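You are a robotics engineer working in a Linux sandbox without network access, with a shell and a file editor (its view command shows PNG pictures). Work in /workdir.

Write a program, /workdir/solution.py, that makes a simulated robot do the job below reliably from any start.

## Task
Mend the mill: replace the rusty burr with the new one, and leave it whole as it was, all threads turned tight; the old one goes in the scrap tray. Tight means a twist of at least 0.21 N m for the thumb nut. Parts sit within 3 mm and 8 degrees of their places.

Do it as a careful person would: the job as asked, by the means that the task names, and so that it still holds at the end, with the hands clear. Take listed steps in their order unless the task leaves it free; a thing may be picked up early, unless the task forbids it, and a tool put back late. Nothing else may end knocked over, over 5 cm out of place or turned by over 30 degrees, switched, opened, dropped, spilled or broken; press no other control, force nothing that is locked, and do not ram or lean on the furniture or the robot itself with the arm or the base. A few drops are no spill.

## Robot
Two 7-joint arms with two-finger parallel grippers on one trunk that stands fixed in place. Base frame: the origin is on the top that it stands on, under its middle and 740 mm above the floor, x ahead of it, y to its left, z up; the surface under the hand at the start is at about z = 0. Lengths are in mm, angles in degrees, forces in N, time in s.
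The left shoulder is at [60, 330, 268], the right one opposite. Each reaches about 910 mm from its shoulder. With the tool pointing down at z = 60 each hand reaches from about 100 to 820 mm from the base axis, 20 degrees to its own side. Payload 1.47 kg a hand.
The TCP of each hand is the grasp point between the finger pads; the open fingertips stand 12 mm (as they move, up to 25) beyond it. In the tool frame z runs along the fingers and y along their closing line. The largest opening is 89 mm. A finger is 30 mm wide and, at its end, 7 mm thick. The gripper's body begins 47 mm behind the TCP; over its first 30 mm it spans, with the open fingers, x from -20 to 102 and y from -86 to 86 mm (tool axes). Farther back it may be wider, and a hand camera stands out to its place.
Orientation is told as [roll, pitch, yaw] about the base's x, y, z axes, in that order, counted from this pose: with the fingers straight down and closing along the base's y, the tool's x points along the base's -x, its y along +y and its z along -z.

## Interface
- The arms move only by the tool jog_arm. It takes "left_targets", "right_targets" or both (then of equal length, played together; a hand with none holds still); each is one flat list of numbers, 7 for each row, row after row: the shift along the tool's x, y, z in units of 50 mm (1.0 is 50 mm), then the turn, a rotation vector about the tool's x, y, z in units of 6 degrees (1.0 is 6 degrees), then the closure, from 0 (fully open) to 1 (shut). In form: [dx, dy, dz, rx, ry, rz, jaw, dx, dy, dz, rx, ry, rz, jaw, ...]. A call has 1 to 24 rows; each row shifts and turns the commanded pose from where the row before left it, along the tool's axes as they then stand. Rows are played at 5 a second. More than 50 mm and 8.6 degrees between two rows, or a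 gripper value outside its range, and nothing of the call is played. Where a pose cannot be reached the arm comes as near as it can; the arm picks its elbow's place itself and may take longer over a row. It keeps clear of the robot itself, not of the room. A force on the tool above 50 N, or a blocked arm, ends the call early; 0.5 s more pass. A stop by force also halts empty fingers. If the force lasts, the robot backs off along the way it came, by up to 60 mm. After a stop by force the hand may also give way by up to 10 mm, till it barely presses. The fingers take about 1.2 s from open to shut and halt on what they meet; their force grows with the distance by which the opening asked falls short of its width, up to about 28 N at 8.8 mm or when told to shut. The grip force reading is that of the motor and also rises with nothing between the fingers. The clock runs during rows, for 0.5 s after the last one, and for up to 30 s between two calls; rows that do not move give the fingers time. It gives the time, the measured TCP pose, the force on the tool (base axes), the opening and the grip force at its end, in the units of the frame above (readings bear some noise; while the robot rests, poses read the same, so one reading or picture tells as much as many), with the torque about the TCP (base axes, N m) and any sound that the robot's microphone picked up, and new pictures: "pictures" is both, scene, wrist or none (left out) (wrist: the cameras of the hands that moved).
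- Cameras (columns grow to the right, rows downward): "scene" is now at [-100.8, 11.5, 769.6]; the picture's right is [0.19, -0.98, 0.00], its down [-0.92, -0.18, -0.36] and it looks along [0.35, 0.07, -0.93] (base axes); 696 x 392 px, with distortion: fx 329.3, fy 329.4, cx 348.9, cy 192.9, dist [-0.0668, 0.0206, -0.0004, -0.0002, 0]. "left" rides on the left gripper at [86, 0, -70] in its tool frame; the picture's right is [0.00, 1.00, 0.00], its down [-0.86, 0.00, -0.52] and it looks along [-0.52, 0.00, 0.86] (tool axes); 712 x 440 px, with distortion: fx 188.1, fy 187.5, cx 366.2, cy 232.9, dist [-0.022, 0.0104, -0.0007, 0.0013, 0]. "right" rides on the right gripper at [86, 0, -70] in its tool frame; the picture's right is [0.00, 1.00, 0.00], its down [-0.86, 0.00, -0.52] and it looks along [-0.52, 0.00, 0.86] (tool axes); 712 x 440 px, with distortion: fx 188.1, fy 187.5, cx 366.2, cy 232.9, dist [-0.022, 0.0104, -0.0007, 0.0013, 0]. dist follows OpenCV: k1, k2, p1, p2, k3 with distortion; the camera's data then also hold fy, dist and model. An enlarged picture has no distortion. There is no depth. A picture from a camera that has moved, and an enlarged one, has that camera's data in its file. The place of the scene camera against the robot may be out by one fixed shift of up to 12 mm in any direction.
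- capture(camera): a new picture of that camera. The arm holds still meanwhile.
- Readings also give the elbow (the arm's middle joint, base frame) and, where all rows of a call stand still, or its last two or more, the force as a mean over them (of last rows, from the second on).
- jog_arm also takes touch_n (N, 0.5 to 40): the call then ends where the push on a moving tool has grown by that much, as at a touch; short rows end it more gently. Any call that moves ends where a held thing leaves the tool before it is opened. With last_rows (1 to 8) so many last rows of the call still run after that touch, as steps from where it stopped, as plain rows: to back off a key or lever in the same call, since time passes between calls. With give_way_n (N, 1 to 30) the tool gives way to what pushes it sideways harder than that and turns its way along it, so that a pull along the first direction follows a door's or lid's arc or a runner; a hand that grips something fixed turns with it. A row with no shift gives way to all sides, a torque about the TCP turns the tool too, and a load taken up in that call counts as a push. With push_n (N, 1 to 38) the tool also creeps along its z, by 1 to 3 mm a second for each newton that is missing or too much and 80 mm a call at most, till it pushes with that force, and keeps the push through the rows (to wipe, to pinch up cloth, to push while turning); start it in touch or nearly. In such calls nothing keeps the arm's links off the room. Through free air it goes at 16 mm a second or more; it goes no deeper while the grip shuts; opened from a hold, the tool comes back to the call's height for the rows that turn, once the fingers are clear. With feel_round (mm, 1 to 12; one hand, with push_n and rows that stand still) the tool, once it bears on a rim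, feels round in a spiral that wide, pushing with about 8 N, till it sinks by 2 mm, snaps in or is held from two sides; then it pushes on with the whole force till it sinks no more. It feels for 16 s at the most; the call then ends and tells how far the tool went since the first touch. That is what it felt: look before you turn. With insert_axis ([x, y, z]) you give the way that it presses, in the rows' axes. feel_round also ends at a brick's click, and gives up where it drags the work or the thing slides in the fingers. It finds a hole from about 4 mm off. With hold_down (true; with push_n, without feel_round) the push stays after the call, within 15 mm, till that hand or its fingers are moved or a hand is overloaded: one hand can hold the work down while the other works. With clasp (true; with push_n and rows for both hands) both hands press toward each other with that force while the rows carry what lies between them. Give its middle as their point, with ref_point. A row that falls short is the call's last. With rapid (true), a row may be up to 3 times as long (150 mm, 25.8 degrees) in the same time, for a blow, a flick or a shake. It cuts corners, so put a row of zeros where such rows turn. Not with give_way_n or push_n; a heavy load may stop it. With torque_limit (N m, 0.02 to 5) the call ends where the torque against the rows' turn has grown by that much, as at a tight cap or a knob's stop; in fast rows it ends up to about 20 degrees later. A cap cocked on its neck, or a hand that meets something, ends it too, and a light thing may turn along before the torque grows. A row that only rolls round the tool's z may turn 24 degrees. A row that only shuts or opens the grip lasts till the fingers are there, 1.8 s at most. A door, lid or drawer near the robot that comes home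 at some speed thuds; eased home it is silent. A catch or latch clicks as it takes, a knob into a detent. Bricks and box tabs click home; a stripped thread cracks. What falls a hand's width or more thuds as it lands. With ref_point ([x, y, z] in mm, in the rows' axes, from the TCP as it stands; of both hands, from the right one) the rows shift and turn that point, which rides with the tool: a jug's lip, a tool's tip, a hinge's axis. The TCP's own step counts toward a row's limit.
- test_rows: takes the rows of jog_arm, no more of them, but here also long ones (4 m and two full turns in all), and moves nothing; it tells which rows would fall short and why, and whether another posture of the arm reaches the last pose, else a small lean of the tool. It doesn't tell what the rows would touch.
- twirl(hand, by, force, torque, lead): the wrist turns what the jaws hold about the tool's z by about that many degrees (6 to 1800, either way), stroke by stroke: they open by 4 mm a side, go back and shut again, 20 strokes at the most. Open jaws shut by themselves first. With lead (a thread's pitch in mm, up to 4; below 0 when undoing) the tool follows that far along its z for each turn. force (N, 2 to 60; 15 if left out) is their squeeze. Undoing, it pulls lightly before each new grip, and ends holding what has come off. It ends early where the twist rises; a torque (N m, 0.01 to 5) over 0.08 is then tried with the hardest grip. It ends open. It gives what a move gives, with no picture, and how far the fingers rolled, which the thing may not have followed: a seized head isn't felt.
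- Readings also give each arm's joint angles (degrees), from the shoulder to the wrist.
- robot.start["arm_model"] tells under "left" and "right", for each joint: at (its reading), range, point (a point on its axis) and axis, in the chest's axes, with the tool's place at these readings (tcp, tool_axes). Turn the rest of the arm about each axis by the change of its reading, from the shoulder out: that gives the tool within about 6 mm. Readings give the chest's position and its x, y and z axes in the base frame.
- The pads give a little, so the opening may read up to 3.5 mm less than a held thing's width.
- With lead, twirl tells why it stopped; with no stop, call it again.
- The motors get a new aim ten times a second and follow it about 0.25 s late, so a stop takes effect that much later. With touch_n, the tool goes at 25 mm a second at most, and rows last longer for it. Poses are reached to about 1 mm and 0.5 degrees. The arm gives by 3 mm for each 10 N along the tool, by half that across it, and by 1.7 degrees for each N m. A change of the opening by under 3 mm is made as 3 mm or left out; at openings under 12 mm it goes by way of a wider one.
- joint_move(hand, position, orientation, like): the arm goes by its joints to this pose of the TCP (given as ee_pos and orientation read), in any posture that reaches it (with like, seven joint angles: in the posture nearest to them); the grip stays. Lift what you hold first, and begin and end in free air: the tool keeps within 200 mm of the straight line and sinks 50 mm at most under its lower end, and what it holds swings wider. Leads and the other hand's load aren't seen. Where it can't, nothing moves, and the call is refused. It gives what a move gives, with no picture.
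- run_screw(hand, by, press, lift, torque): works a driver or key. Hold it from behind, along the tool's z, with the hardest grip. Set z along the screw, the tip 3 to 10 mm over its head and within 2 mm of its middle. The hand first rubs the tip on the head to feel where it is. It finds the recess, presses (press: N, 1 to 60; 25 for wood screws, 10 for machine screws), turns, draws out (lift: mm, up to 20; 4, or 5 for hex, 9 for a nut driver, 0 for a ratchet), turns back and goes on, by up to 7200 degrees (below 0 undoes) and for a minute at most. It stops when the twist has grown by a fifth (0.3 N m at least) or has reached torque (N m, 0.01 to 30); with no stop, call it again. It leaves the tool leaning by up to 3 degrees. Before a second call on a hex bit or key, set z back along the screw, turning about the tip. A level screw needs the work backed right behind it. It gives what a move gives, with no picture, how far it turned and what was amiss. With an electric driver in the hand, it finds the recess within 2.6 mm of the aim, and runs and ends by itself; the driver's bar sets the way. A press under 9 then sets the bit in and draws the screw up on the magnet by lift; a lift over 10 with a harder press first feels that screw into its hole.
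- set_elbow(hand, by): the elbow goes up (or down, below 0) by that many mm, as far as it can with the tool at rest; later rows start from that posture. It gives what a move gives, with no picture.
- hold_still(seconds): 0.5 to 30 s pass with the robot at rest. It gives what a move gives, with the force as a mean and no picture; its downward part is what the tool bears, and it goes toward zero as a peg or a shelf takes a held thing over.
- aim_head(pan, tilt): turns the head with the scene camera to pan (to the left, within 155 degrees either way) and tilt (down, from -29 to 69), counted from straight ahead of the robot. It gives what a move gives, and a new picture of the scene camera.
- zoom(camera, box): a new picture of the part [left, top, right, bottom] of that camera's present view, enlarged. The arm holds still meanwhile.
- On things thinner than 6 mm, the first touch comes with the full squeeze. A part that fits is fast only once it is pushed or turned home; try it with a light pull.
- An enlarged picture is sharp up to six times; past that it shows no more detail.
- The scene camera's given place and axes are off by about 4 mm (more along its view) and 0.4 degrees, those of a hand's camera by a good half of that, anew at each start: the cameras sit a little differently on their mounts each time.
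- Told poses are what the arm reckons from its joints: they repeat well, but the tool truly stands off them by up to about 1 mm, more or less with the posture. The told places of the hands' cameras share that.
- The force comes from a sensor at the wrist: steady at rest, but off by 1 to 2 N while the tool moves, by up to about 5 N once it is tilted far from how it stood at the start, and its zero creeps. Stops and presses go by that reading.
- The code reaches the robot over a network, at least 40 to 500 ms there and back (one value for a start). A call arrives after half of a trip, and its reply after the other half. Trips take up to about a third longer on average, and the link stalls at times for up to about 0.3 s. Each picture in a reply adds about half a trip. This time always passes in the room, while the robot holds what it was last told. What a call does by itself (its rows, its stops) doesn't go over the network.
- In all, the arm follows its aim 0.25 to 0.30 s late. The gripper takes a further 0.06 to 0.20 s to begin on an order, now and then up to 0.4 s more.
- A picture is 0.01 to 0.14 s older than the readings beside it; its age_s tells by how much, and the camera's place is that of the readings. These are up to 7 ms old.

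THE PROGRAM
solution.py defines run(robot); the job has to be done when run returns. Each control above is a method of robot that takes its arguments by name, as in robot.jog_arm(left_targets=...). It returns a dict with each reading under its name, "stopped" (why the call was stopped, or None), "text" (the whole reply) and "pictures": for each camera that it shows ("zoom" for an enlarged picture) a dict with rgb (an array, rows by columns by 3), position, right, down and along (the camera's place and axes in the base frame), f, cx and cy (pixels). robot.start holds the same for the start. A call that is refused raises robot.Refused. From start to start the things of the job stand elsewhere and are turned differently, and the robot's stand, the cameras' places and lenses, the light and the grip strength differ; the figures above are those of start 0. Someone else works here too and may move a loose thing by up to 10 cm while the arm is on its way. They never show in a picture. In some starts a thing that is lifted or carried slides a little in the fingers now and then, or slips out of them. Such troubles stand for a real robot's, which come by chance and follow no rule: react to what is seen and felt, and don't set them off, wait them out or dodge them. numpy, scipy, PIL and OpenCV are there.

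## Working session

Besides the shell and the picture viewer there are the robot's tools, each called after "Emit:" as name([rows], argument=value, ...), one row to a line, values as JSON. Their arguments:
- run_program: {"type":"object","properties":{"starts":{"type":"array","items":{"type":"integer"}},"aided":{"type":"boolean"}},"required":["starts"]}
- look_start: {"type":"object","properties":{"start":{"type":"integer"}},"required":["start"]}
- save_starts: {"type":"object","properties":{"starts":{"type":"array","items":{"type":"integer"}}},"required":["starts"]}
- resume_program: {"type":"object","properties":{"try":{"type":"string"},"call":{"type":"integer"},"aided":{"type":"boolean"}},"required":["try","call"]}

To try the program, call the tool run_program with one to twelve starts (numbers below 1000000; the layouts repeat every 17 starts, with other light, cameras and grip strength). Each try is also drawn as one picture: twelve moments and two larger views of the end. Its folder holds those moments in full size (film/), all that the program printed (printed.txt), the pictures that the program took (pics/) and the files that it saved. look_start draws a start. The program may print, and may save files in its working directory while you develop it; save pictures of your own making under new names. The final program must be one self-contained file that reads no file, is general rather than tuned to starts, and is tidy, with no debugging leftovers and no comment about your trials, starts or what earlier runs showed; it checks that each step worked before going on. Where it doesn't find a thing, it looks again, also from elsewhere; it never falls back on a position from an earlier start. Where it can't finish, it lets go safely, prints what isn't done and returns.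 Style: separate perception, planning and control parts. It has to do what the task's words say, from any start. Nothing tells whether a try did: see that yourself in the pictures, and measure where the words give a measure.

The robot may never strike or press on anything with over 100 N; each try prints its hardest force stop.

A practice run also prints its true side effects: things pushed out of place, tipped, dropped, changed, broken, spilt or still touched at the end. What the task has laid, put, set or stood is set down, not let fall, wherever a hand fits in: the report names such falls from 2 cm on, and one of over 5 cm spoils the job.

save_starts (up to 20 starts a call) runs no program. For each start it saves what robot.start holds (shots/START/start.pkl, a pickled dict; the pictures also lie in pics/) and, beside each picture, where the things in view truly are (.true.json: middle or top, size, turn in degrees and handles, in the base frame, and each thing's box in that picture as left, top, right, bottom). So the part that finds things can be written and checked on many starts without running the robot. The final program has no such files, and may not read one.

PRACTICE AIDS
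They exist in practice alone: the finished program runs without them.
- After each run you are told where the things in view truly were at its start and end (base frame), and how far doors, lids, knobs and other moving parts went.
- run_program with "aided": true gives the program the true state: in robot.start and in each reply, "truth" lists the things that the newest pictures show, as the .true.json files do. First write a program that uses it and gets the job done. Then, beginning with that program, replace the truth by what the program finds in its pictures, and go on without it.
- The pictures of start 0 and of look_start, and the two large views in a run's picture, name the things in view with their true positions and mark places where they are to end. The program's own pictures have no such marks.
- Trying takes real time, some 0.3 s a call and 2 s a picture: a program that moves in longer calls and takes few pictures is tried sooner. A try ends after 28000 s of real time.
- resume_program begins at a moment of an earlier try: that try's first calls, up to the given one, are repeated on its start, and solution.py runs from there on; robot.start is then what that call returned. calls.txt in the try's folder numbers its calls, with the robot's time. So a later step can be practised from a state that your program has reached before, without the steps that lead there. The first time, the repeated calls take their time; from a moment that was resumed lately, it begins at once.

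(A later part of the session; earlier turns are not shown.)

```bash
cd /workdir; ls; wc -l src/*; cat src/a_head.py src/b_drawing.py
```

```text
dev
pics
runs
shots
solution.py
src
src_v1
start0
   52 src/a_head.py
   96 src/b_drawing.py
  319 src/c_perception.py
  263 src/d_planning.py
  167 src/e_control.py
  515 src/f_job.py
 1412 total
"""Mends the hand mill: takes it apart, scraps the rusty burr, fits the new one and rebuilds the mill.

Lengths are in mm, angles in degrees, forces in N and torques in N m. The file has five parts: the
drawing of the mill, perception, planning, control, and the job that uses them.
"""
from collections import Counter
from dataclasses import dataclass, field
from functools import cache, cached_property, partial

import cv2
import numpy as np
from scipy import ndimage
from scipy.optimize import least_squares
from scipy.spatial.transform import Rotation

HANDS = ("left", "right")
FINGERS_DOWN = np.diag([-1.0, 1.0, -1.0])


class Setback(Exception):
    """A step did not work out; it may be tried again after a fresh look."""


def wrap(angle, period=360.0):
    return (angle + period / 2) % period - period / 2


def unit(angle):
    return np.array([np.cos(np.radians(angle)), np.sin(np.radians(angle))])


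def bearing(vector):
    return float(np.degrees(np.arctan2(vector[1], vector[0])))


def distance(a, b):
    return float(np.linalg.norm(np.asarray(a)[:2] - np.asarray(b)[:2]))


def at_height(places, z):
    places = np.asarray(places, float)[..., :2]
    return np.concatenate([places, np.full((*places.shape[:-1], 1), z, float)], axis=-1)


def turned(yaw, pitch=0.0, roll=0.0):
    return Rotation.from_euler("xyz", [roll, pitch, yaw], degrees=True).as_matrix()


def tool_axes(yaw):
    return turned(yaw) @ FINGERS_DOWN


# ----------------------------------------------------------------------------------------------------
# The drawing of the mill. Each part has its origin at its foot, on the spindle's axis, with x along
# the crank. An outline has one row per edge point: place, tangent, and the outward normal of the wall
# that has to face the camera for the point to show (zeros where it shows from all round).
# ----------------------------------------------------------------------------------------------------

def arc(radius, z, start=0.0, end=360.0, foot=False):
    count = int(np.clip(np.radians(end - start) * radius / 0.8, 2, 100))
    out = unit(start + (np.arange(count) + 0.5) * (end - start) / count).T
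    flat = np.zeros((count, 1))
    return np.hstack([radius * out, flat + z, -out[:, 1:], out[:, :1], flat, out * foot, flat])


def edge(a, b, z, out=(0.0, 0.0)):
    a, b = np.array(a, float), np.array(b, float)
    length = np.linalg.norm(b - a)
    count = int(np.clip(length / 0.9, 2, 36))
    shares = (np.arange(count) + 0.5) / count
    return np.array([[*(a + s * (b - a)), z, *((b - a) / length), 0, *out, 0] for s in shares])


def wall(a, b, low, high):
    """The silhouette of a wall that faces right on the way from a to b: its foot from the front, else its top."""
    out = unit(bearing(np.subtract(b, a)) - 90)
    return np.vstack([edge(a, b, low, out), edge(a, b, high, -out)])


def block(half, low, high):
    corners = [half * np.sqrt(2) * unit(45 + 90 * k) for k in range(5)]
    return np.vstack([wall(a, b, low, high) for a, b in zip(corners, corners[1:])])


def bar(start, end, half, low, high):
    return np.vstack([wall((start, -half), (end, -half), low, high), wall((end, half), (start, half), low, high)])


def rectangle(x, y, z, corner=10):
    return np.vstack([edge((corner - x, side * y), (x - corner, side * y), z) for side in (-1, 1)]
                     + [edge((side * x, corner - y), (side * x, y - corner), z) for side in (-1, 1)])


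def teeth(z, foot=False):
    rows = []
    for a in range(0, 360, 30):
        rows += [arc(19.0, z, a - 14, a - 1, foot), arc(17.2, z, a + 3.5, a + 11.5, foot)]
        if not foot:
            rows += [edge(19.0 * unit(a), 17.2 * unit(a + 3), z), edge(17.2 * unit(a + 12), 19.0 * unit(a + 15), z)]
    return np.vstack(rows)


def raised(outline, z):
    return outline + np.array([0, 0, z, 0, 0, 0, 0, 0, 0])


@dataclass(frozen=True, eq=False)
class Kind:
    name: str
    colour: str         # of the top face
    seat: float         # height of the foot in the whole mill
    top: float          # height of the top face at the bore
    width: float        # between the fingers
    tips: float         # height of the fingertips in the grip
    period: float       # turn after which the part looks the same; 0 for a round one
    discs: tuple        # (x, radius, height) of upright discs that cover it
    face: tuple         # radius and height of a ring on its top face, whose colour tells it from others
    outline: np.ndarray


BORE = 5.5
BURR_OUTLINE = np.vstack([arc(11.0, 40), arc(BORE, 40)])
HOPPER_RIM = np.vstack([arc(49.95, 44), arc(46.85, 44)])
CRANK_ARM = bar(16, 74, 6.8, 1, 4.9)

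NUT = Kind("thumb nut", "brass", 110, 16, 28.4, 5, 0, ((0, 14.5, 16),), (9, 16),
           np.vstack([arc(14.4, 16), arc(3.2, 16), arc(14.4, 0, foot=True)]))
CRANK = Kind("crank", "black", 101, 9, 22, 2, 360, ((0, 16, 9), (26, 10, 9), (44, 10, 9), (62, 10, 9), (88, 14, 41)),
             (8, 9), np.vstack([block(11, 0, 9), CRANK_ARM]))
COLLAR = Kind("notched collar", "black", 91, 10, 38, 2, 30, ((0, 19, 10),), (11, 10),
              np.vstack([arc(BORE, 10), teeth(10), teeth(0, foot=True)]))
HOPPER = Kind("hopper", "brass", 44, 47, 22, 38, 180, ((0, 50, 47),), (48.4, 44),
              np.vstack([HOPPER_RIM, arc(BORE, 47), bar(14, 44, 7.3, 39.6, 42.5), bar(-44, -14, 7.3, 39.6, 42.5)]))
BUSH = Kind("bush", "brass", 66, 15, 18.8, 2, 0, ((0, 9.4, 15),), (7.5, 15),
            np.vstack([arc(9.4, 15), arc(BORE, 15), arc(9.4, 0, foot=True)]))
OLD_BURR = Kind("rusty burr", "rust", 26, 40, 22, 29, 0, ((0, 25.5, 40),), (8.2, 40), BURR_OUTLINE)
NEW_BURR = Kind("new burr", "steel", 26, 40, 22, 29, 0, ((0, 25.5, 40),), (8.2, 40), BURR_OUTLINE)

MILL_OUTLINE = np.vstack([raised(HOPPER_RIM, HOPPER.seat), raised(arc(14.4, 16), NUT.seat)])
MILL_RADIUS = 62        # foot and spout
STUD_TOP = 123
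THREAD_PITCH = 1.0
THREAD_TURNS = 6
TRAY_SIZE, TRAY_FLOOR, TRAY_HEIGHT = (130, 100), 4, 26
TRAY_OUTLINE = rectangle(65, 50, TRAY_HEIGHT)
TRAY_RIM = rectangle(63, 48, TRAY_HEIGHT)
```

```bash
cd /workdir; cat src/c_perception.py
```

```text
# ----------------------------------------------------------------------------------------------------
# Perception
# ----------------------------------------------------------------------------------------------------

class Grid:
    """Square cells in a level plane; the first index runs along x."""

    def __init__(self, low, high, step):
        self.low, self.step = np.asarray(low, float), step
        self.shape = tuple(int(n) + 1 for n in (np.asarray(high) - self.low) / step)

    def place(self, cell):
        return self.low + self.step * np.asarray(cell, float)

    def points(self, z):
        return at_height(self.place(np.moveaxis(np.indices(self.shape), 0, -1)), z)

    def lookup(self, values, places):
        cells = np.rint((np.asarray(places)[..., :2] - self.low) / self.step).astype(int)
        cells = np.clip(cells, 0, np.array(self.shape) - 1)
        return values[cells[..., 0], cells[..., 1]]


TABLE = Grid((-150, -750), (850, 750), 5)
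WORK_AREA = Grid((20, -560), (600, 560), 20)


class Camera:
    def __init__(self, picture):
        self.eye = np.array(picture["position"], float)
        self.axes = np.array([picture[key] for key in ("right", "down", "along")], float)
        self.focal = np.array([picture["f"], picture.get("fy") or picture["f"]], float)
        self.centre = np.array([picture["cx"], picture["cy"]], float)
        self.dist = picture.get("dist")
        self.size = np.array(np.shape(picture["rgb"])[1::-1])

    def project(self, points):
        local = (np.asarray(points, float) - self.eye) @ self.axes.T
        flat = np.clip(local[..., :2] / np.maximum(local[..., 2:], 1e-3), -4, 4)
        if self.dist is not None:
            k1, k2, p1, p2, k3 = self.dist
            x, y = flat[..., 0], flat[..., 1]
            r2 = x * x + y * y
            gain = 1 + r2 * (k1 + r2 * (k2 + r2 * k3))
            flat = np.stack([x * gain + 2 * p1 * x * y + p2 * (r2 + 2 * x * x),
                             y * gain + 2 * p2 * x * y + p1 * (r2 + 2 * y * y)], -1)
        return flat * self.focal + self.centre

    def shows(self, pixels, border=4):
        return np.all((pixels > border) & (pixels < self.size - 1 - border), axis=-1)

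    def pixels_per_mm(self, point):
        return float(self.focal[0] / max((np.asarray(point) - self.eye) @ self.axes[2], 1.0))

    def extent(self):
        """The middle and half-sides of the part of the work area that is in view."""
        points = WORK_AREA.points(0).reshape(-1, 3)
        points = points[self.shows(self.project(points))]
        low, high = (points.min(0), points.max(0)) if len(points) else (np.zeros(3), np.zeros(3))
        return (low + high) / 2, (high - low)[:2] / 2 + WORK_AREA.step

    def box_round(self, point, radius):
        """The part of the picture, in its own proportions, that shows a ball round a point."""
        half = self.size * np.clip(radius * self.pixels_per_mm(point) / self.size[1], 1 / 12, 0.5)
        middle = np.clip(self.project(point), half, self.size - half)
        return [int(round(v)) for v in (*(middle - half), *(middle + half))]


class View(Camera):
    """A picture with the camera that took it."""

    def __init__(self, picture):
        super().__init__(picture)
        self.rgb = np.asarray(picture["rgb"], np.float32)[..., :3]

    def sample(self, image, pixels):
        pixels = np.asarray(pixels, np.float32)
        return cv2.remap(image, pixels, None, cv2.INTER_LINEAR, borderMode=cv2.BORDER_REPLICATE)

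    def colours(self, points):
        """Brightness, warmth (red over blue) and redness (red over green) at these points, as logarithms."""
        pixels = self.project(points)
        rgb = self.sample(cv2.GaussianBlur(self.rgb, (0, 0), 1.0), pixels if pixels.ndim == 3 else pixels[None])
        r, g, b = np.moveaxis(np.log(rgb + 4), -1, 0)
        return np.stack([g, r - b, r - g], -1).reshape(np.shape(points)), self.shows(pixels)

    @cached_property
    def table_colour(self):
        """The commonest colour of the work area, which is that of the bare table under this light."""
        colours, shown = self.colours(Grid((90, -450), (420, 450), 6).points(0))
        if shown.sum() < 50:
            colours, shown = self.colours(Grid(self.eye[:2] - 300, self.eye[:2] + 300, 6).points(0))
        colours = colours[shown]
        beige = (colours[:, 0] > np.log(60)) & (colours[:, 1] > 0.12) & (colours[:, 1] < 0.8) & (colours[:, 2] > -0.08)
        return np.median(colours[beige] if beige.any() else colours, axis=0)

    def has(self, name, points):
        """Tells which of these points show in a colour."""
        colours, shown = self.colours(points)
        return colour_matches(name, colours - self.table_colour) & shown

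    def share_in(self, name, points):
        return float(self.has(name, points).mean())


def colour_matches(name, colour):
    """Tells whether a colour, counted from that of the table, is the one named."""
    light, warmth, redness = np.moveaxis(colour, -1, 0)
    return {"table": (light > -0.75) & (np.abs(warmth - 0.03) < 0.15) & (np.abs(redness - 0.25 * warmth) < 0.045),
            "brass": (light > -1.3) & (warmth > 0.1) & (redness < 0.45),
            "black": (light < -0.6) & (warmth < 0.25) & (redness < 0.2),
            "steel": (light > -0.9) & (warmth < -0.08) & (redness < 0.06),
            "rust": (light < -0.2) & (redness > 0.1),
            "red": (redness > 0.28) & (warmth - redness < 0.12)}[name]


@dataclass
class Sighting:
    foot: np.ndarray
    yaw: float
    pitch: float = 0.0
    support: float = 0.0    # share of the outline that lies on edges in the picture

    def place(self, outline):
        """The outline's points, tangents and wall normals in the base frame."""
        axes = turned(self.yaw, self.pitch)
        return outline[:, :3] @ axes.T + self.foot, outline[:, 3:6] @ axes.T, outline[:, 6:] @ axes.T


def better(*sightings):
    return max(filter(None, sightings), key=lambda sighting: sighting.support, default=None)


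def facing(view, points, walls):
    return np.sum((view.eye - points) * walls, axis=1) >= 0


def edge_directions(view, image, grid, z):
    """The edges in a level plane, as the cosine and sine of twice their normal's angle, faded where weak."""
    pixels = view.project(grid.points(z))
    plane = view.sample(image, pixels)
    dx, dy = (cv2.Sobel(plane, cv2.CV_32F, *order, scale=1 / 8) for order in ((0, 1), (1, 0)))
    weight = view.shows(pixels) / ((dx * dx + dy * dy).sum(-1) + 0.002)
    return [(part.sum(-1) * weight).astype(np.float32) for part in (dx * dx - dy * dy, 2 * dx * dy)]


def likely_places(view, outline, centre, span, yaws, step, count):
    """The places within a span of a point, at its height, where an outline matches the picture best."""
    radius = int(np.linalg.norm(outline[:, :2], axis=1).max() / step) + 2
    grid = Grid(centre[:2] - span - radius * step, centre[:2] + span + radius * step, step)
    image = cv2.GaussianBlur(np.log(view.rgb + 15), (0, 0), max(0.6, 0.6 * step * view.pixels_per_mm(centre)))
    planes = {z: edge_directions(view, image, grid, centre[2] + z) for z in np.unique(outline[:, 2])}
    best, best_yaw = np.full(grid.shape, -1.0), np.zeros(grid.shape)
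    for yaw in yaws:
        points, tangents, walls = Sighting(np.zeros(3), yaw).place(outline)
        shown = facing(view, points + centre, walls)
        cells = np.rint(points[:, :2] / step).astype(int) + radius
        twice_normal = (tangents[:, 1] ** 2 - tangents[:, 0] ** 2, -2 * tangents[:, 0] * tangents[:, 1])
        score = np.zeros(grid.shape, np.float32)
        for z, plane in planes.items():
            used = shown & (outline[:, 2] == z)
            for directions, wanted in zip(plane, twice_normal):
                kernel = np.zeros((2 * radius + 1,) * 2, np.float32)
                np.add.at(kernel, tuple(cells[used].T), wanted[used] / shown.sum())
                score += cv2.filter2D(directions, -1, kernel, borderType=cv2.BORDER_CONSTANT)
        best_yaw[score > best] = yaw
        best = np.maximum(best, score)
    best, best_yaw = (values[radius:-radius, radius:-radius] for values in (best, best_yaw))
    peaks = np.argwhere((best == ndimage.maximum_filter(best, 7)) & (best > 0.2))
    peaks = sorted(map(tuple, peaks), key=lambda cell: -best[cell])[:count]
    return [Sighting(at_height(grid.place(np.add(cell, radius)), centre[2]), best_yaw[cell], support=best[cell])
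            for cell in peaks]


def nearest_edges(view, points, tangents, reach):
    """Looks across an outline for the strongest edge within reach (in pixels) of each of its points."""
    pixels = view.project(points)
    along = view.project(points + 0.1 * tangents) - pixels
    along /= np.linalg.norm(along, axis=1, keepdims=True) + 1e-9
    across = along[:, ::-1] * [-1, 1]
    steps = np.arange(-reach - 2, reach + 2.1, 0.5)
    line = pixels[:, None] + steps[:, None] * across[:, None]
    profile = np.mean([view.sample(view.rgb, line + k * along[:, None]) for k in (-1.5, -0.5, 0.5, 1.5)], axis=0)
    slope = 2 * np.linalg.norm(ndimage.gaussian_filter1d(profile, 1.8, axis=1, order=1), axis=2)
    contrast = slope / (profile.mean(2) + 25)
    pick = 4 + np.argmax((contrast * np.exp(-0.5 * (steps / reach) ** 2))[:, 4:-4], axis=1)
    rows = np.arange(len(points))
    pick += np.argmax([slope[rows, pick + k] for k in range(-3, 4)], axis=0) - 3
    before, peak, after = (slope[rows, pick + k] for k in (-1, 0, 1))
    offset = steps[pick] + 0.25 * (before - after) / np.minimum(before - 2 * peak + after, -1e-6)
    found = (peak >= before) & (peak >= after) & (contrast[rows, pick] > 0.035) & view.shows(pixels)
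    return pixels + np.where(found, offset, 0)[:, None] * across, across, found


def fit_outline(view, outline, guess, free="xy", reach=2.0):
    """Moves an outline onto the edges in a picture. Free are those named of x, y, z, turn (t) and pitch (p)."""
    scale = view.pixels_per_mm(guess.foot + outline[:, :3].mean(0))
    state = np.array([*guess.foot, guess.yaw, guess.pitch], float)
    chosen = [i for i, name in enumerate("xyztp") if name in free]

    def sighting(values):
        full = state.copy()
        full[chosen] = values
        return Sighting(full[:3], *full[3:])

    result = guess
    for window in (reach, reach, reach / 2, 0.6, 0.6):
        points, tangents, walls = result.place(outline)
        shown = facing(view, points, walls)
        edges, across, found = nearest_edges(view, points, tangents, max(window * scale, 2.0))
        found &= shown
        if found.sum() < 12:
            return Sighting(guess.foot, guess.yaw, guess.pitch)

        def misses(values):
            return np.sum((view.project(sighting(values).place(outline)[0]) - edges) * across, axis=1)[found]

        fit = least_squares(misses, state[chosen], loss="cauchy", f_scale=max(window * scale / 4, 0.4))
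        state[chosen] = fit.x
        result = sighting(fit.x)
    result.support = float(np.sum(np.abs(fit.fun) < max(0.35 * scale, 0.6)) / shown.sum())
    return result


def has_colour(view, kind, sighting):
    """Checks the top face all round the bore."""
    return view.share_in(kind.colour, sighting.place(arc(*kind.face))[0]) > 0.45


def find_part(view, kind, centre, span, yaw=None):
    """Finds a part that stands upright within a span of a point, at that point's height."""
    step = 1.2 if kind in (CRANK, HOPPER) else 0.7
    if not kind.period:
        yaws = [0.0]
    elif yaw is None or kind is COLLAR:
        yaws = np.arange(0, kind.period, 8 if kind is HOPPER else 5)
    else:
        yaws = yaw + np.arange(-6, 7, 3)
    guesses = likely_places(view, kind.outline, centre, span, yaws, step, count=6)
    fits = [fit_outline(view, kind.outline, guess, "xyt" if kind.period else "xy") for guess in guesses]
    return better(*(fit for fit in fits if fit.support > 0.55 and has_colour(view, kind, fit)))


def find_on_spindle(view, kind, axis, yaw, heights):
    """Measures how high a part sits on the spindle and how it is turned, from guesses at these heights."""
    free, pitch = {CRANK: ("ztp", 8)}.get(kind, ("zt" if kind.period else "z", 0))
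    fits = [fit_outline(view, kind.outline, Sighting(at_height(axis, z), yaw + turn, pitch), free)
            for z in heights for turn in ((-8, 0, 8) if kind.period else (0,))]
    return better(*(fit for fit in fits if fit.support > 0.4 and has_colour(view, kind, fit)))


def find_mill(view, centre, span):
    """Finds the whole mill by the hopper's rim and the nut. Its height is left free, as the camera's may be off."""
    guesses = likely_places(view, MILL_OUTLINE, at_height(centre, 0), span, [0.0], 1.2, count=5)
    fits = [fit_outline(view, MILL_OUTLINE, guess, "xyz") for guess in guesses]
    return better(*(fit for fit in fits if fit.support > 0.45 and abs(fit.foot[2]) < 40
                    and has_colour(view, NUT, Sighting(fit.foot + (0, 0, NUT.seat), 0))))


def find_tray(view, centre, span):
    """Finds the tray by its red rim."""
    guesses = likely_places(view, TRAY_OUTLINE, at_height(centre, 0), span, np.arange(0, 180, 3), 1.6, count=6)
    return better(*(guess for guess in guesses if guess.support > 0.5 and view.share_in("red", guess.place(TRAY_RIM)[0]) > 0.5))


def bridge_heading(view, foot, guess):
    """Measures which way the hopper's black bridge lies across its brass bowl; None where that is not plain."""
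    headings = guess + np.arange(-25, 25.1, 0.5)
    along = np.concatenate([np.arange(-45, -19), np.arange(20, 46)])
    warmth = []
    for half in (5.8, 8.8):
        local = np.array([(x, side * half, 42) for x in along for side in (-1, 1)])
        warmth.append(view.colours(np.array([foot + local @ turned(heading).T for heading in headings]))[0][..., 1])
    contrast = ndimage.gaussian_filter1d(np.clip(warmth[1] - warmth[0], -0.5, 0.5).mean(1), 2)
    note("bridge", contrast.max())
    return float(headings[np.argmax(contrast)]) if contrast.max() > 0.12 else None


def seated_heading(view, kind, foot, guess):
    if kind is HOPPER:
        return bridge_heading(view, foot, guess)
    found = find_on_spindle(view, kind, foot, guess, [foot[2]])
    return found and found.yaw


def crank_heading(views, axis, guess=None):
    """Measures which way the crank points on the mill. Its black arm and wooden knob give the first guess."""
    hub = at_height(axis, CRANK.seat)
    if guess is None:
        votes = np.zeros(100)
        for view in views:
            for name, radius, z in (("black", 58, 4), ("black", 68, 4), ("rust", 90, 30), ("rust", 90, 36)):
                votes += view.has(name, hub + at_height(radius * unit(3.6 * np.arange(100)).T, z))
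        guess = 3.6 * np.argmax(ndimage.uniform_filter1d(votes, 3, mode="wrap"))
    headings = []
    for view in views:
        fits = [fit_outline(view, CRANK_ARM, Sighting(hub, guess + turn), "t") for turn in np.arange(-9, 10, 3)]
        best = max(fits, key=lambda fit: fit.support)
        if best.support > 0.35:
            headings.append(best.yaw)
    return float(np.median(headings)) if headings else None


def calibrate(places, tool_frames):
    """Solves for the spindle's place and the camera's shift on its mount, from where it was seen at several yaws."""
    system = np.vstack([np.hstack([np.eye(3)[:, :2], -axes]) for axes in tool_frames] + [0.02 * np.eye(5)[2:]])
    seen = np.hstack([*places, np.zeros(3)])
    solution = np.linalg.lstsq(system, seen, rcond=None)[0]
    return at_height(solution, 0), solution[2:], float(np.abs(system @ solution - seen).max())


@cache
def bare_table(view):
    """The cells of the table that a picture shows to be bare."""
    bare = ndimage.binary_opening(view.has("table", TABLE.points(0)), np.ones((3, 3)))
    labels, _ = ndimage.label(bare)
    return bare & (np.bincount(labels.ravel())[labels] > 500)
```

```bash
cd /workdir; cat src/d_planning.py src/e_control.py
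```

```text
# ----------------------------------------------------------------------------------------------------
# Planning. A stance is a pose of a hand with its fingers straight down: x, y and z of the TCP, and yaw.
# ----------------------------------------------------------------------------------------------------

FINGER_REACH = 25       # fingertips beyond the TCP, near a grip
FINGER_PLAY = 14        # the hand opens this much wider than a part
LOOSE_HEIGHT = 55       # higher than any loose part on the table
OVER_MILL = 175         # the TCP's height where the fingertips clear the whole mill
HIGH = 390
TWIST_LIMIT = 150
CRANK_LEAD = 1.5        # the crank is seated this far anticlockwise, as the nut drags it back
POLE = np.array([[0, 0, 50, 800], [48, 0, 28, 800]], float)     # the robot's trunk, as upright discs


class Reach:
    """The geometry of one arm. In polar terms a stance is azimuth, radius and the twist of the wrist."""

    def __init__(self, model, chest):
        self.model, self.chest = model, np.asarray(chest, float)
        self.shoulder = (self.chest + model["point"][0])[:2]

    def tool_pose(self, joints):
        points = np.array([*self.model["point"], self.model["tcp"]], float)
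        axes, frame = np.array(self.model["axis"], float), np.array(self.model["tool_axes"], float)
        for i, change in enumerate(np.radians(np.subtract(joints, self.model["at"]))):
            turn = Rotation.from_rotvec(axes[i] * change / np.linalg.norm(axes[i])).as_matrix().T
            points[i + 1:] = (points[i + 1:] - points[i]) @ turn + points[i]
            axes[i + 1:] = axes[i + 1:] @ turn
            frame = frame @ turn
        return self.chest + points[-1], frame.T

    def polar(self, stances):
        stances = np.asarray(stances, float)
        x, y = np.moveaxis(stances[..., :2] - self.shoulder, -1, 0)
        azimuth = np.degrees(np.arctan2(y, x))
        return np.stack([azimuth, np.hypot(x, y), wrap(stances[..., 3] - azimuth - 180)], -1)

    def stances(self, polar, z):
        azimuth, radius, twist = np.moveaxis(np.asarray(polar, float), -1, 0)
        x, y = radius * unit(azimuth)
        return np.stack([x + self.shoulder[0], y + self.shoulder[1], z + 0 * x, azimuth + 180 + twist], -1)

    def posture(self, stance):
        """Joint angles for a stance, with the whole arm in one upright plane."""
        azimuth, _, twist = self.polar(stance)
        sense = np.sign(self.model["axis"][0][2])

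        def joints(bends):
            return [sense * azimuth, bends[0], 0, bends[1], 0, bends[2], -sense * twist]

        def misses(bends):
            position, axes = self.tool_pose(joints(bends))
            return np.hstack([position - stance[:3], 100 * (axes - tool_axes(stance[3])).ravel()])

        return np.array(joints(least_squares(misses, [0, 90, 90]).x))

    def high_stance(self, place, twist=0.0):
        """A stance above everything on the table, as near to a place as the arm gets up there."""
        azimuth, radius, _ = self.polar([*place[:2], 0, 0])
        return self.stances([azimuth, np.clip(radius, 270, 430), twist], HIGH)

    def margin(self, places, nearest=170, farthest=705):
        """How far places lie inside the ring that the hand reaches."""
        radius = np.linalg.norm(np.asarray(places)[..., :2] - self.shoulder, axis=-1)
        return np.minimum(radius - nearest, farthest - radius)


@dataclass(eq=False)
class Part:
    kind: Kind
    foot: np.ndarray
    yaw: float
    place: str                  # "mill" (on its seat), "spindle" (short of it), "table", "tray", "hand" or "lost"
    askew: bool = False         # it may sit badly in the fingers, and wants a new grip
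    grip_turn: float = 0.0      # the hand's yaw counted from the part's
    grip_offset: np.ndarray = field(default_factory=lambda: np.zeros(3))    # the foot from the TCP, tool axes

    @property
    def loose(self):
        return self.place in ("table", "tray")

    def update(self, sighting):
        self.foot = sighting.foot
        if self.kind.period:
            self.yaw += wrap(sighting.yaw - self.yaw, self.kind.period)

    def discs(self):
        return [(*(self.foot[:2] + x * unit(self.yaw)), radius, self.foot[2] + top) for x, radius, top in self.kind.discs]

    def grip_stance(self, yaw):
        return np.array([*self.foot[:2], self.foot[2] + self.kind.tips + FINGER_REACH, yaw])

    def held_stance(self, foot, yaw):
        """The stance in which the hand holds this part with its foot at a place."""
        return np.array([*(foot - tool_axes(yaw) @ self.grip_offset), yaw])


def hand_discs(kind, held=None):
    """Upright discs that cover the hand and its load: x and y in the frame of its yaw, radius, bottom from the TCP."""
    half = (kind.width + FINGER_PLAY) / 2
    discs = [(0, 0, 48, 47), (-45, 0, 36, 47), (-78, 0, 32, 47)]
    for side in (-1, 1):
        discs += [(0, side * (half + 3), 17, -FINGER_REACH), (0, side * (half + 22), 20, 0), (0, side * 54, 32, 47)]
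    if held:
        bottom = -held.grip_offset[2]
        discs += [(*(x * unit(-held.grip_turn)), radius, bottom - 0.2 * x) for x, radius, _ in kind.discs]
    return np.array(discs, float)


class Bench:
    """What is known of the table: the mill, the tray, the parts, and where something else stands."""

    def __init__(self):
        self.mill = self.tray = None
        self.parts = {}
        self.avoided = []
        self.open_space = np.zeros(TABLE.shape)

    def build_mill(self):
        for kind in (OLD_BURR, BUSH, HOPPER, COLLAR, CRANK, NUT):
            self.parts[kind] = Part(kind, at_height(self.mill.foot, kind.seat), self.mill.yaw, "mill")

    def held(self):
        return next((part for part in self.parts.values() if part.place == "hand"), None)

    def seat_yaw(self, kind):
        return self.mill.yaw + CRANK_LEAD * (kind is CRANK)

    def in_tray(self, places, margin=0.0):
        local = (np.asarray(places)[..., :2] - self.tray.foot[:2]) @ turned(self.tray.yaw)[:2, :2]
        return np.all(np.abs(local) < np.divide(TRAY_SIZE, 2) + margin, axis=-1)

    def obstacles(self, apart_from=None):
        """Upright discs that cover all known things: x, y, radius and top."""
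        discs = [(*self.mill.foot[:2], MILL_RADIUS, 50), (*self.mill.foot[:2], 8, STUD_TOP)]
        discs += [(x, y, 7, TRAY_HEIGHT) for x, y, _ in self.tray.place(TRAY_RIM)[0][::4]]
        for part in self.parts.values():
            if part is not apart_from and part.place not in ("hand", "lost"):
                discs += part.discs()
        return np.array([*POLE, *discs, *self.avoided])

    def chart(self, views):
        """Takes all that is neither bare table nor a known thing as tall, and notes each cell's distance from it."""
        cells = TABLE.points(0)[..., :2]
        bare = np.any([bare_table(view) for view in views], axis=0) | self.in_tray(cells)
        for x, y, radius, _ in self.obstacles()[len(POLE):]:
            bare |= np.linalg.norm(cells - (x, y), axis=-1) < radius + 22
        tall = ndimage.binary_opening(~bare, np.ones((7, 7)))
        self.open_space = TABLE.step * (ndimage.distance_transform_edt(~tall) - ndimage.distance_transform_edt(tall))

    def clearance(self, stances, discs, apart_from=None):
        """The least gap between the hand's discs and anything that stands up to them, for each stance."""
        stances = np.asarray(stances, float)
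        cos, sin = unit(stances[..., 3:])
        x = stances[..., :1] + cos * discs[:, 0] - sin * discs[:, 1]
        y = stances[..., 1:2] + sin * discs[:, 0] + cos * discs[:, 1]
        gaps = TABLE.lookup(self.open_space, np.stack([x, y], -1)) - discs[:, 2]
        for ox, oy, radius, top in self.obstacles(apart_from):
            gap = np.hypot(x - ox, y - oy) - radius - discs[:, 2]
            gaps = np.where(stances[..., 2:3] + discs[:, 3] < top + 6, np.minimum(gaps, gap), gaps)
        return gaps.min(-1)

    def safe_height(self):
        """The height above which fingertips and loads pass over the mill."""
        return max(STUD_TOP, *self.obstacles()[len(POLE):, 3]) + 12


def ease(bench, reach, stances, discs, apart_from=None):
    """Rates stances by the room round the hand and the twist of the wrist."""
    twist = np.abs(reach.polar(stances)[..., 2])
    room = np.minimum(bench.clearance(stances, discs, apart_from), 45)
    return np.where(twist < TWIST_LIMIT, room - 0.04 * twist - 0.5 * np.maximum(twist - 120, 0), -np.inf)


def best_first(stances, scores, count=12):
    return [stances[i] for i in np.argsort(-scores)[:count] if np.isfinite(scores[i])]


def viewing_stances(bench, reach, place, twist, aside):
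    """Ways to hold the hand over a place, so far aside that the camera is nearer to it, best first.

    They have room, lie within reach, and come near to a wanted twist.
    """
    twists = np.arange(-135, 136, 15)
    yaws = reach.polar([*place[:2], 0, 0])[0] + 180 + twists
    polar = reach.polar([(*(place[:2] + aside * unit(yaw)), 0, yaw) for yaw in yaws])
    polar[:, 1] = np.clip(polar[:, 1], 150, 665)
    stances = reach.stances(polar, bench.safe_height() + FINGER_REACH)
    return best_first(stances, ease(bench, reach, stances, hand_discs(NUT)) - 0.1 * np.abs(twists - twist), len(twists))


def grip_stances(bench, reach, part):
    """Ways to take a part, best first. The way in which it came off the mill is sure to put it back."""
    turns = np.arange(0, 360, 180 if part.kind.period >= 180 else 30)
    stances = np.array([part.grip_stance(part.yaw + part.grip_turn + turn) for turn in turns])
    if part.loose:
        scores = ease(bench, reach, stances, hand_discs(part.kind), part)
        scores[0] += 25 * (part.kind is not NEW_BURR)
    else:
        scores = ease(bench, reach, stances + (0, 0, LOOSE_HEIGHT, 0), hand_discs(part.kind), part)
    return best_first(stances, scores)


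def seating_stances(bench, reach, part):
    """Ways to hold a part on its seat in the mill, best first: as it was, else turned so that it looks the same."""
    turns = np.arange(0, 360, part.kind.period or 30)
    seat = at_height(bench.mill.foot, part.kind.seat)
    stances = np.array([part.held_stance(seat, bench.seat_yaw(part.kind) + part.grip_turn + turn) for turn in turns])
    scores = ease(bench, reach, stances + (0, 0, 2 * LOOSE_HEIGHT, 0), hand_discs(part.kind))
    scores[0] += 60 * (part.kind is not NEW_BURR)
    return best_first(stances, scores)


def parking_stances(bench, reach, part, start, taker):
    """Free spots on the table for a held part, best first. They lie near the mill, in easy reach of the next taker too."""
    spots = Grid((120, -600), (600, 600), 20).points(0).reshape(-1, 3)
    easy = (reach.margin(spots, 220, 620) > 0) & (taker.margin(spots, 220, 620) > 0)
    spots = spots[easy & ~bench.in_tray(spots)]
    yaws = reach.polar(np.hstack([spots, spots[:, :1]]))[:, :1] + 180 + np.arange(-120, 121, 30)
    stances = np.array([part.held_stance(spot, yaw) for spot, row in zip(spots, yaws) for yaw in row])
    discs = hand_discs(part.kind, part)
    twisting = np.abs(reach.polar(stances)[:, 2] - reach.polar(start)[2])
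    way = np.linalg.norm(stances[:, :2] - bench.mill.foot[:2], axis=1) + 0.4 * twisting
    scores = np.where(bench.clearance(stances, discs) > 12, ease(bench, reach, stances, discs) - 0.08 * way, -np.inf)
    return best_first(stances, scores, 30)[::3]


def tray_stances(bench, reach, part):
    """Ways to stand a held part in the tray, best first."""
    axes = turned(bench.tray.yaw)
    spots = np.array([bench.tray.foot + axes @ (x, y, TRAY_FLOOR) for x in (-22, 0, 22) for y in (-8, 0, 8)])
    stances = np.array([part.held_stance(spot, yaw) for spot in spots for yaw in range(0, 360, 30)])
    scores = ease(bench, reach, stances, hand_discs(part.kind)) + np.minimum(reach.margin(stances), 30)
    return best_first(stances, scores - 0.3 * np.linalg.norm(stances[:, :2] - bench.tray.foot[:2], axis=1))


def routes(bench, reach, start, goal, discs, count=2):
    """Paths round the shoulder, the roomiest short ones first. They keep the start's height where the arm can."""
    first, last = reach.polar(start), reach.polar(goal)
    share = np.linspace(0, 1, 21)[:, None]
    bulges = np.array([(azimuth, radius, twist) for azimuth in (0, -8, 8) for radius in (0, -50, 50, -110, 110, -180)
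                       for twist in (0, -45, 45, -90, 90)])
    paths = first + share * (last - first) + np.sin(np.pi * share) * bulges[:, None]
    low = np.minimum([-np.inf, 200, -TWIST_LIMIT], np.minimum(first, last))
    high = np.maximum([np.inf, 630, TWIST_LIMIT], np.maximum(first, last))
    paths = np.clip(paths, low, high)
    ceiling = np.interp(paths[..., 1], (450, 620), (start[2], goal[2]))
    paths = reach.stances(paths, np.maximum(ceiling, goal[2]))
    steps = np.linalg.norm(np.diff(paths, axis=1) * (1, 1, 1, 3.5), axis=2)
    squeeze = np.maximum(20 - bench.clearance(paths, discs), 0)
    costs = np.sum(steps * (1 + 0.02 * (squeeze[:, 1:] ** 2 + squeeze[:, :-1] ** 2)), axis=1)
    order = np.argsort(costs)[:count]
    strides = np.clip(28 / (steps[order].max(1) + 1e-6), 1, 20).astype(int)
    return [path[:0:-stride][::-1] for path, stride in zip(paths[order], strides)]


def fitness(bench, reach, other):
    """Rates an arm as the worker: it has to reach the mill, clear of the other's shoulder, and should reach the rest."""
    at_mill = min(reach.margin(bench.mill.foot, 150, 665), distance(bench.mill.foot, other.shoulder) - 190)
    loose = [reach.margin(bench.parts[NEW_BURR].foot), reach.margin(bench.tray.foot) + 15]
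    return 4 * min(at_mill, 0) + 0.2 * min(at_mill, 150) + np.clip(loose, -15, 30).sum()


# ----------------------------------------------------------------------------------------------------
# Control
# ----------------------------------------------------------------------------------------------------

FULL_OPENING = 88.8
ROWS_PER_CALL = 24
UPRIGHT = (-10, 0, 20, 0, 10, 0)    # joints 2 to 7


class Arm:
    """One arm with its gripper and camera. It keeps track of the commanded pose, to which the rows add."""

    def __init__(self, robot, side):
        self.robot, self.side = robot, side
        self.reach = Reach(robot.start["arm_model"][side], robot.start["chest position"])
        self.read(robot.start)
        self.aim, self.aim_axes = self.position, self.axes
        self.jaw = float(np.clip(1 - self.opening / FULL_OPENING, 0, 1))
        self.lens = Camera(robot.start["pictures"][side])
        self.lens_offset, self.lens_turn = (self.lens.eye - self.position) @ self.axes, self.lens.axes @ self.axes
        self.upright = False

    def read(self, reply):
        self.position = np.array(reply[f"{self.side}_ee_pos"], float)
        self.axes = turned(*reply[f"{self.side}_orientation"][::-1]) @ FINGERS_DOWN
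        self.force = np.array(reply[f"{self.side}_force"], float)
        self.opening = reply[f"{self.side}_gripper_width"]
        self.joints = np.array(reply[f"{self.side}_joint angles"], float)

    @property
    def yaw(self):
        return bearing(-self.aim_axes[:, 0])

    @property
    def stance(self):
        return np.array([*self.aim, self.yaw])

    def rows(self, stances, step, turn):
        """Rows that lead from the commanded pose through these stances."""
        rows, position, axes = [], self.aim, self.aim_axes
        for stance in np.atleast_2d(stances):
            goal, goal_axes = stance[:3], tool_axes(stance[3])
            shift, spin = goal - position, Rotation.from_matrix(axes.T @ goal_axes).as_rotvec()
            count = int(np.ceil(max(np.linalg.norm(shift) / step, np.degrees(np.linalg.norm(spin)) / turn, 0.5)))
            for k in range(count):
                local = (axes @ Rotation.from_rotvec(spin * k / count).as_matrix()).T @ shift
                rows.append([*(local / count / 50), *(np.degrees(spin) / count / 6), self.jaw])
            position, axes = goal, goal_axes
        return rows

    def targets(self, rows):
        return {f"{self.side}_targets": [float(value) for row in rows for value in row]}

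    def play(self, rows, **guards):
        """Plays rows, and tells whether one of the guards ended them."""
        guards = {name: limit for name, limit in guards.items() if limit}
        for first in range(0, len(rows), ROWS_PER_CALL):
            batch, before = rows[first:first + ROWS_PER_CALL], self.aim
            reply = self.robot.jog_arm(**self.targets(batch), **guards)
            self.read(reply)
            for row in batch:
                self.aim = self.aim + self.aim_axes @ row[:3] * 50
                self.aim_axes = self.aim_axes @ Rotation.from_rotvec(np.radians(row[3:6]) * 6).as_matrix()
            short = "out of reach" in reply["text"]
            if reply["stopped"] or short or "push_n" in guards:
                self.aim, self.aim_axes = self.position, self.axes
            elif np.linalg.norm(self.aim - before) > 15:
                self.aim = (self.aim + self.position) / 2
            if short:
                raise Setback(f"the {self.side} arm fell short of its aim")
            if reply["stopped"]:
                if "asked" in reply["stopped"] or ("feel_round" in guards and "left the tool" not in reply["stopped"]):
                    return True
                raise Setback(reply["stopped"])
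        return False

    def move(self, stances, step=40, turn=8, **guards):
        return self.play(self.rows(stances, step, turn), **guards)

    def can_move(self, stances):
        rows = self.rows(stances, np.inf, 170)
        return "fall short" not in self.robot.test_rows(**self.targets(rows))["text"]

    def to_height(self, z, step=30, **guards):
        return self.move([*self.aim[:2], z, self.yaw], step, **guards)

    def roll(self, angle, sink=0.0, turn=24, **guards):
        """Turns clockwise, as seen from above, about the fingers' axis."""
        count = int(np.ceil(abs(angle) / turn))
        return self.play([[0, 0, sink / count / 50, 0, 0, angle / count / 6, self.jaw]] * count, **guards) if count else False

    def set_opening(self, width):
        jaw = float(np.clip(1 - width / FULL_OPENING, 0, 1))
        if jaw != self.jaw:
            self.jaw = jaw
            self.play([[0, 0, 0, 0, 0, 0, jaw]] * 2)

    def rest(self, seconds=1.0):
        self.read(self.robot.hold_still(seconds=seconds))
        self.aim, self.aim_axes = self.position, self.axes

    def feel_in(self, force):
        """Feels round on a rim till what the hand holds sinks in, and pushes that home."""
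        self.play([[0, 0, 0, 0, 0, 0, self.jaw]] * 12, push_n=force, feel_round=3)

    def look(self, point=None, radius=None):
        """The whole picture of the hand's camera, or an enlarged one of a ball round a point.

        The camera's place is reckoned from the tool's, so that what it sees is true to the fingers.
        """
        self.read(self.robot.hold_still(seconds=0.5))
        lens = self.lens
        lens.eye, lens.axes = self.position + self.axes @ self.lens_offset, self.lens_turn @ self.axes.T
        if point is None:
            view = View(self.robot.capture(camera=self.side)["pictures"][self.side])
        else:
            view = View(self.robot.zoom(camera=self.side, box=lens.box_round(point, radius))["pictures"]["zoom"])
        view.eye, view.axes = lens.eye, lens.axes
        return view

    def swing(self, joints, splits=3):
        """Goes by the joints to a posture; where the way is refused, in two halves."""
        position, axes = self.reach.tool_pose(joints)
        orientation = Rotation.from_matrix(axes @ FINGERS_DOWN).as_euler("xyz", degrees=True)
        try:
            reply = self.robot.joint_move(hand=self.side, position=position.tolist(), orientation=orientation.tolist(),
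                                          like=joints.tolist())
        except self.robot.Refused as refusal:
            if not splits:
                raise Setback(str(refusal))
            self.swing((self.joints + joints) / 2, splits - 1)
            return self.swing(joints, splits - 1)
        self.read(reply)
        self.aim, self.aim_axes = self.position, self.axes
        if reply["stopped"]:
            raise Setback(reply["stopped"])

    def rise(self):
        if self.aim[2] < OVER_MILL:
            self.to_height(OVER_MILL)

    def withdraw(self):
        """Up and away from everything on the table."""
        if not self.upright:
            self.rise()
            high = self.reach.high_stance(self.aim)
            high[2:] = max(high[2], self.aim[2]), self.yaw
            if self.can_move([high]):
                self.move(high)

    def stand_upright(self, facing=None):
        """Out of the way of the head camera and the other arm. The shoulder leaves most room where it faces."""
        if self.upright and (facing is None or distance(facing, self.reach.shoulder) > 330):
            return
        self.withdraw()
        joints = np.array([self.reach.posture(self.reach.high_stance(self.aim if facing is None else facing))[0], *UPRIGHT])
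        if np.abs(joints - self.joints).max() > 12:
            self.swing(joints)
        self.upright = True

    def go_high(self, place):
        """From anywhere to a stance high over a place."""
        self.withdraw()
        self.swing(self.reach.posture(self.reach.high_stance(place)))
        self.upright = False
```

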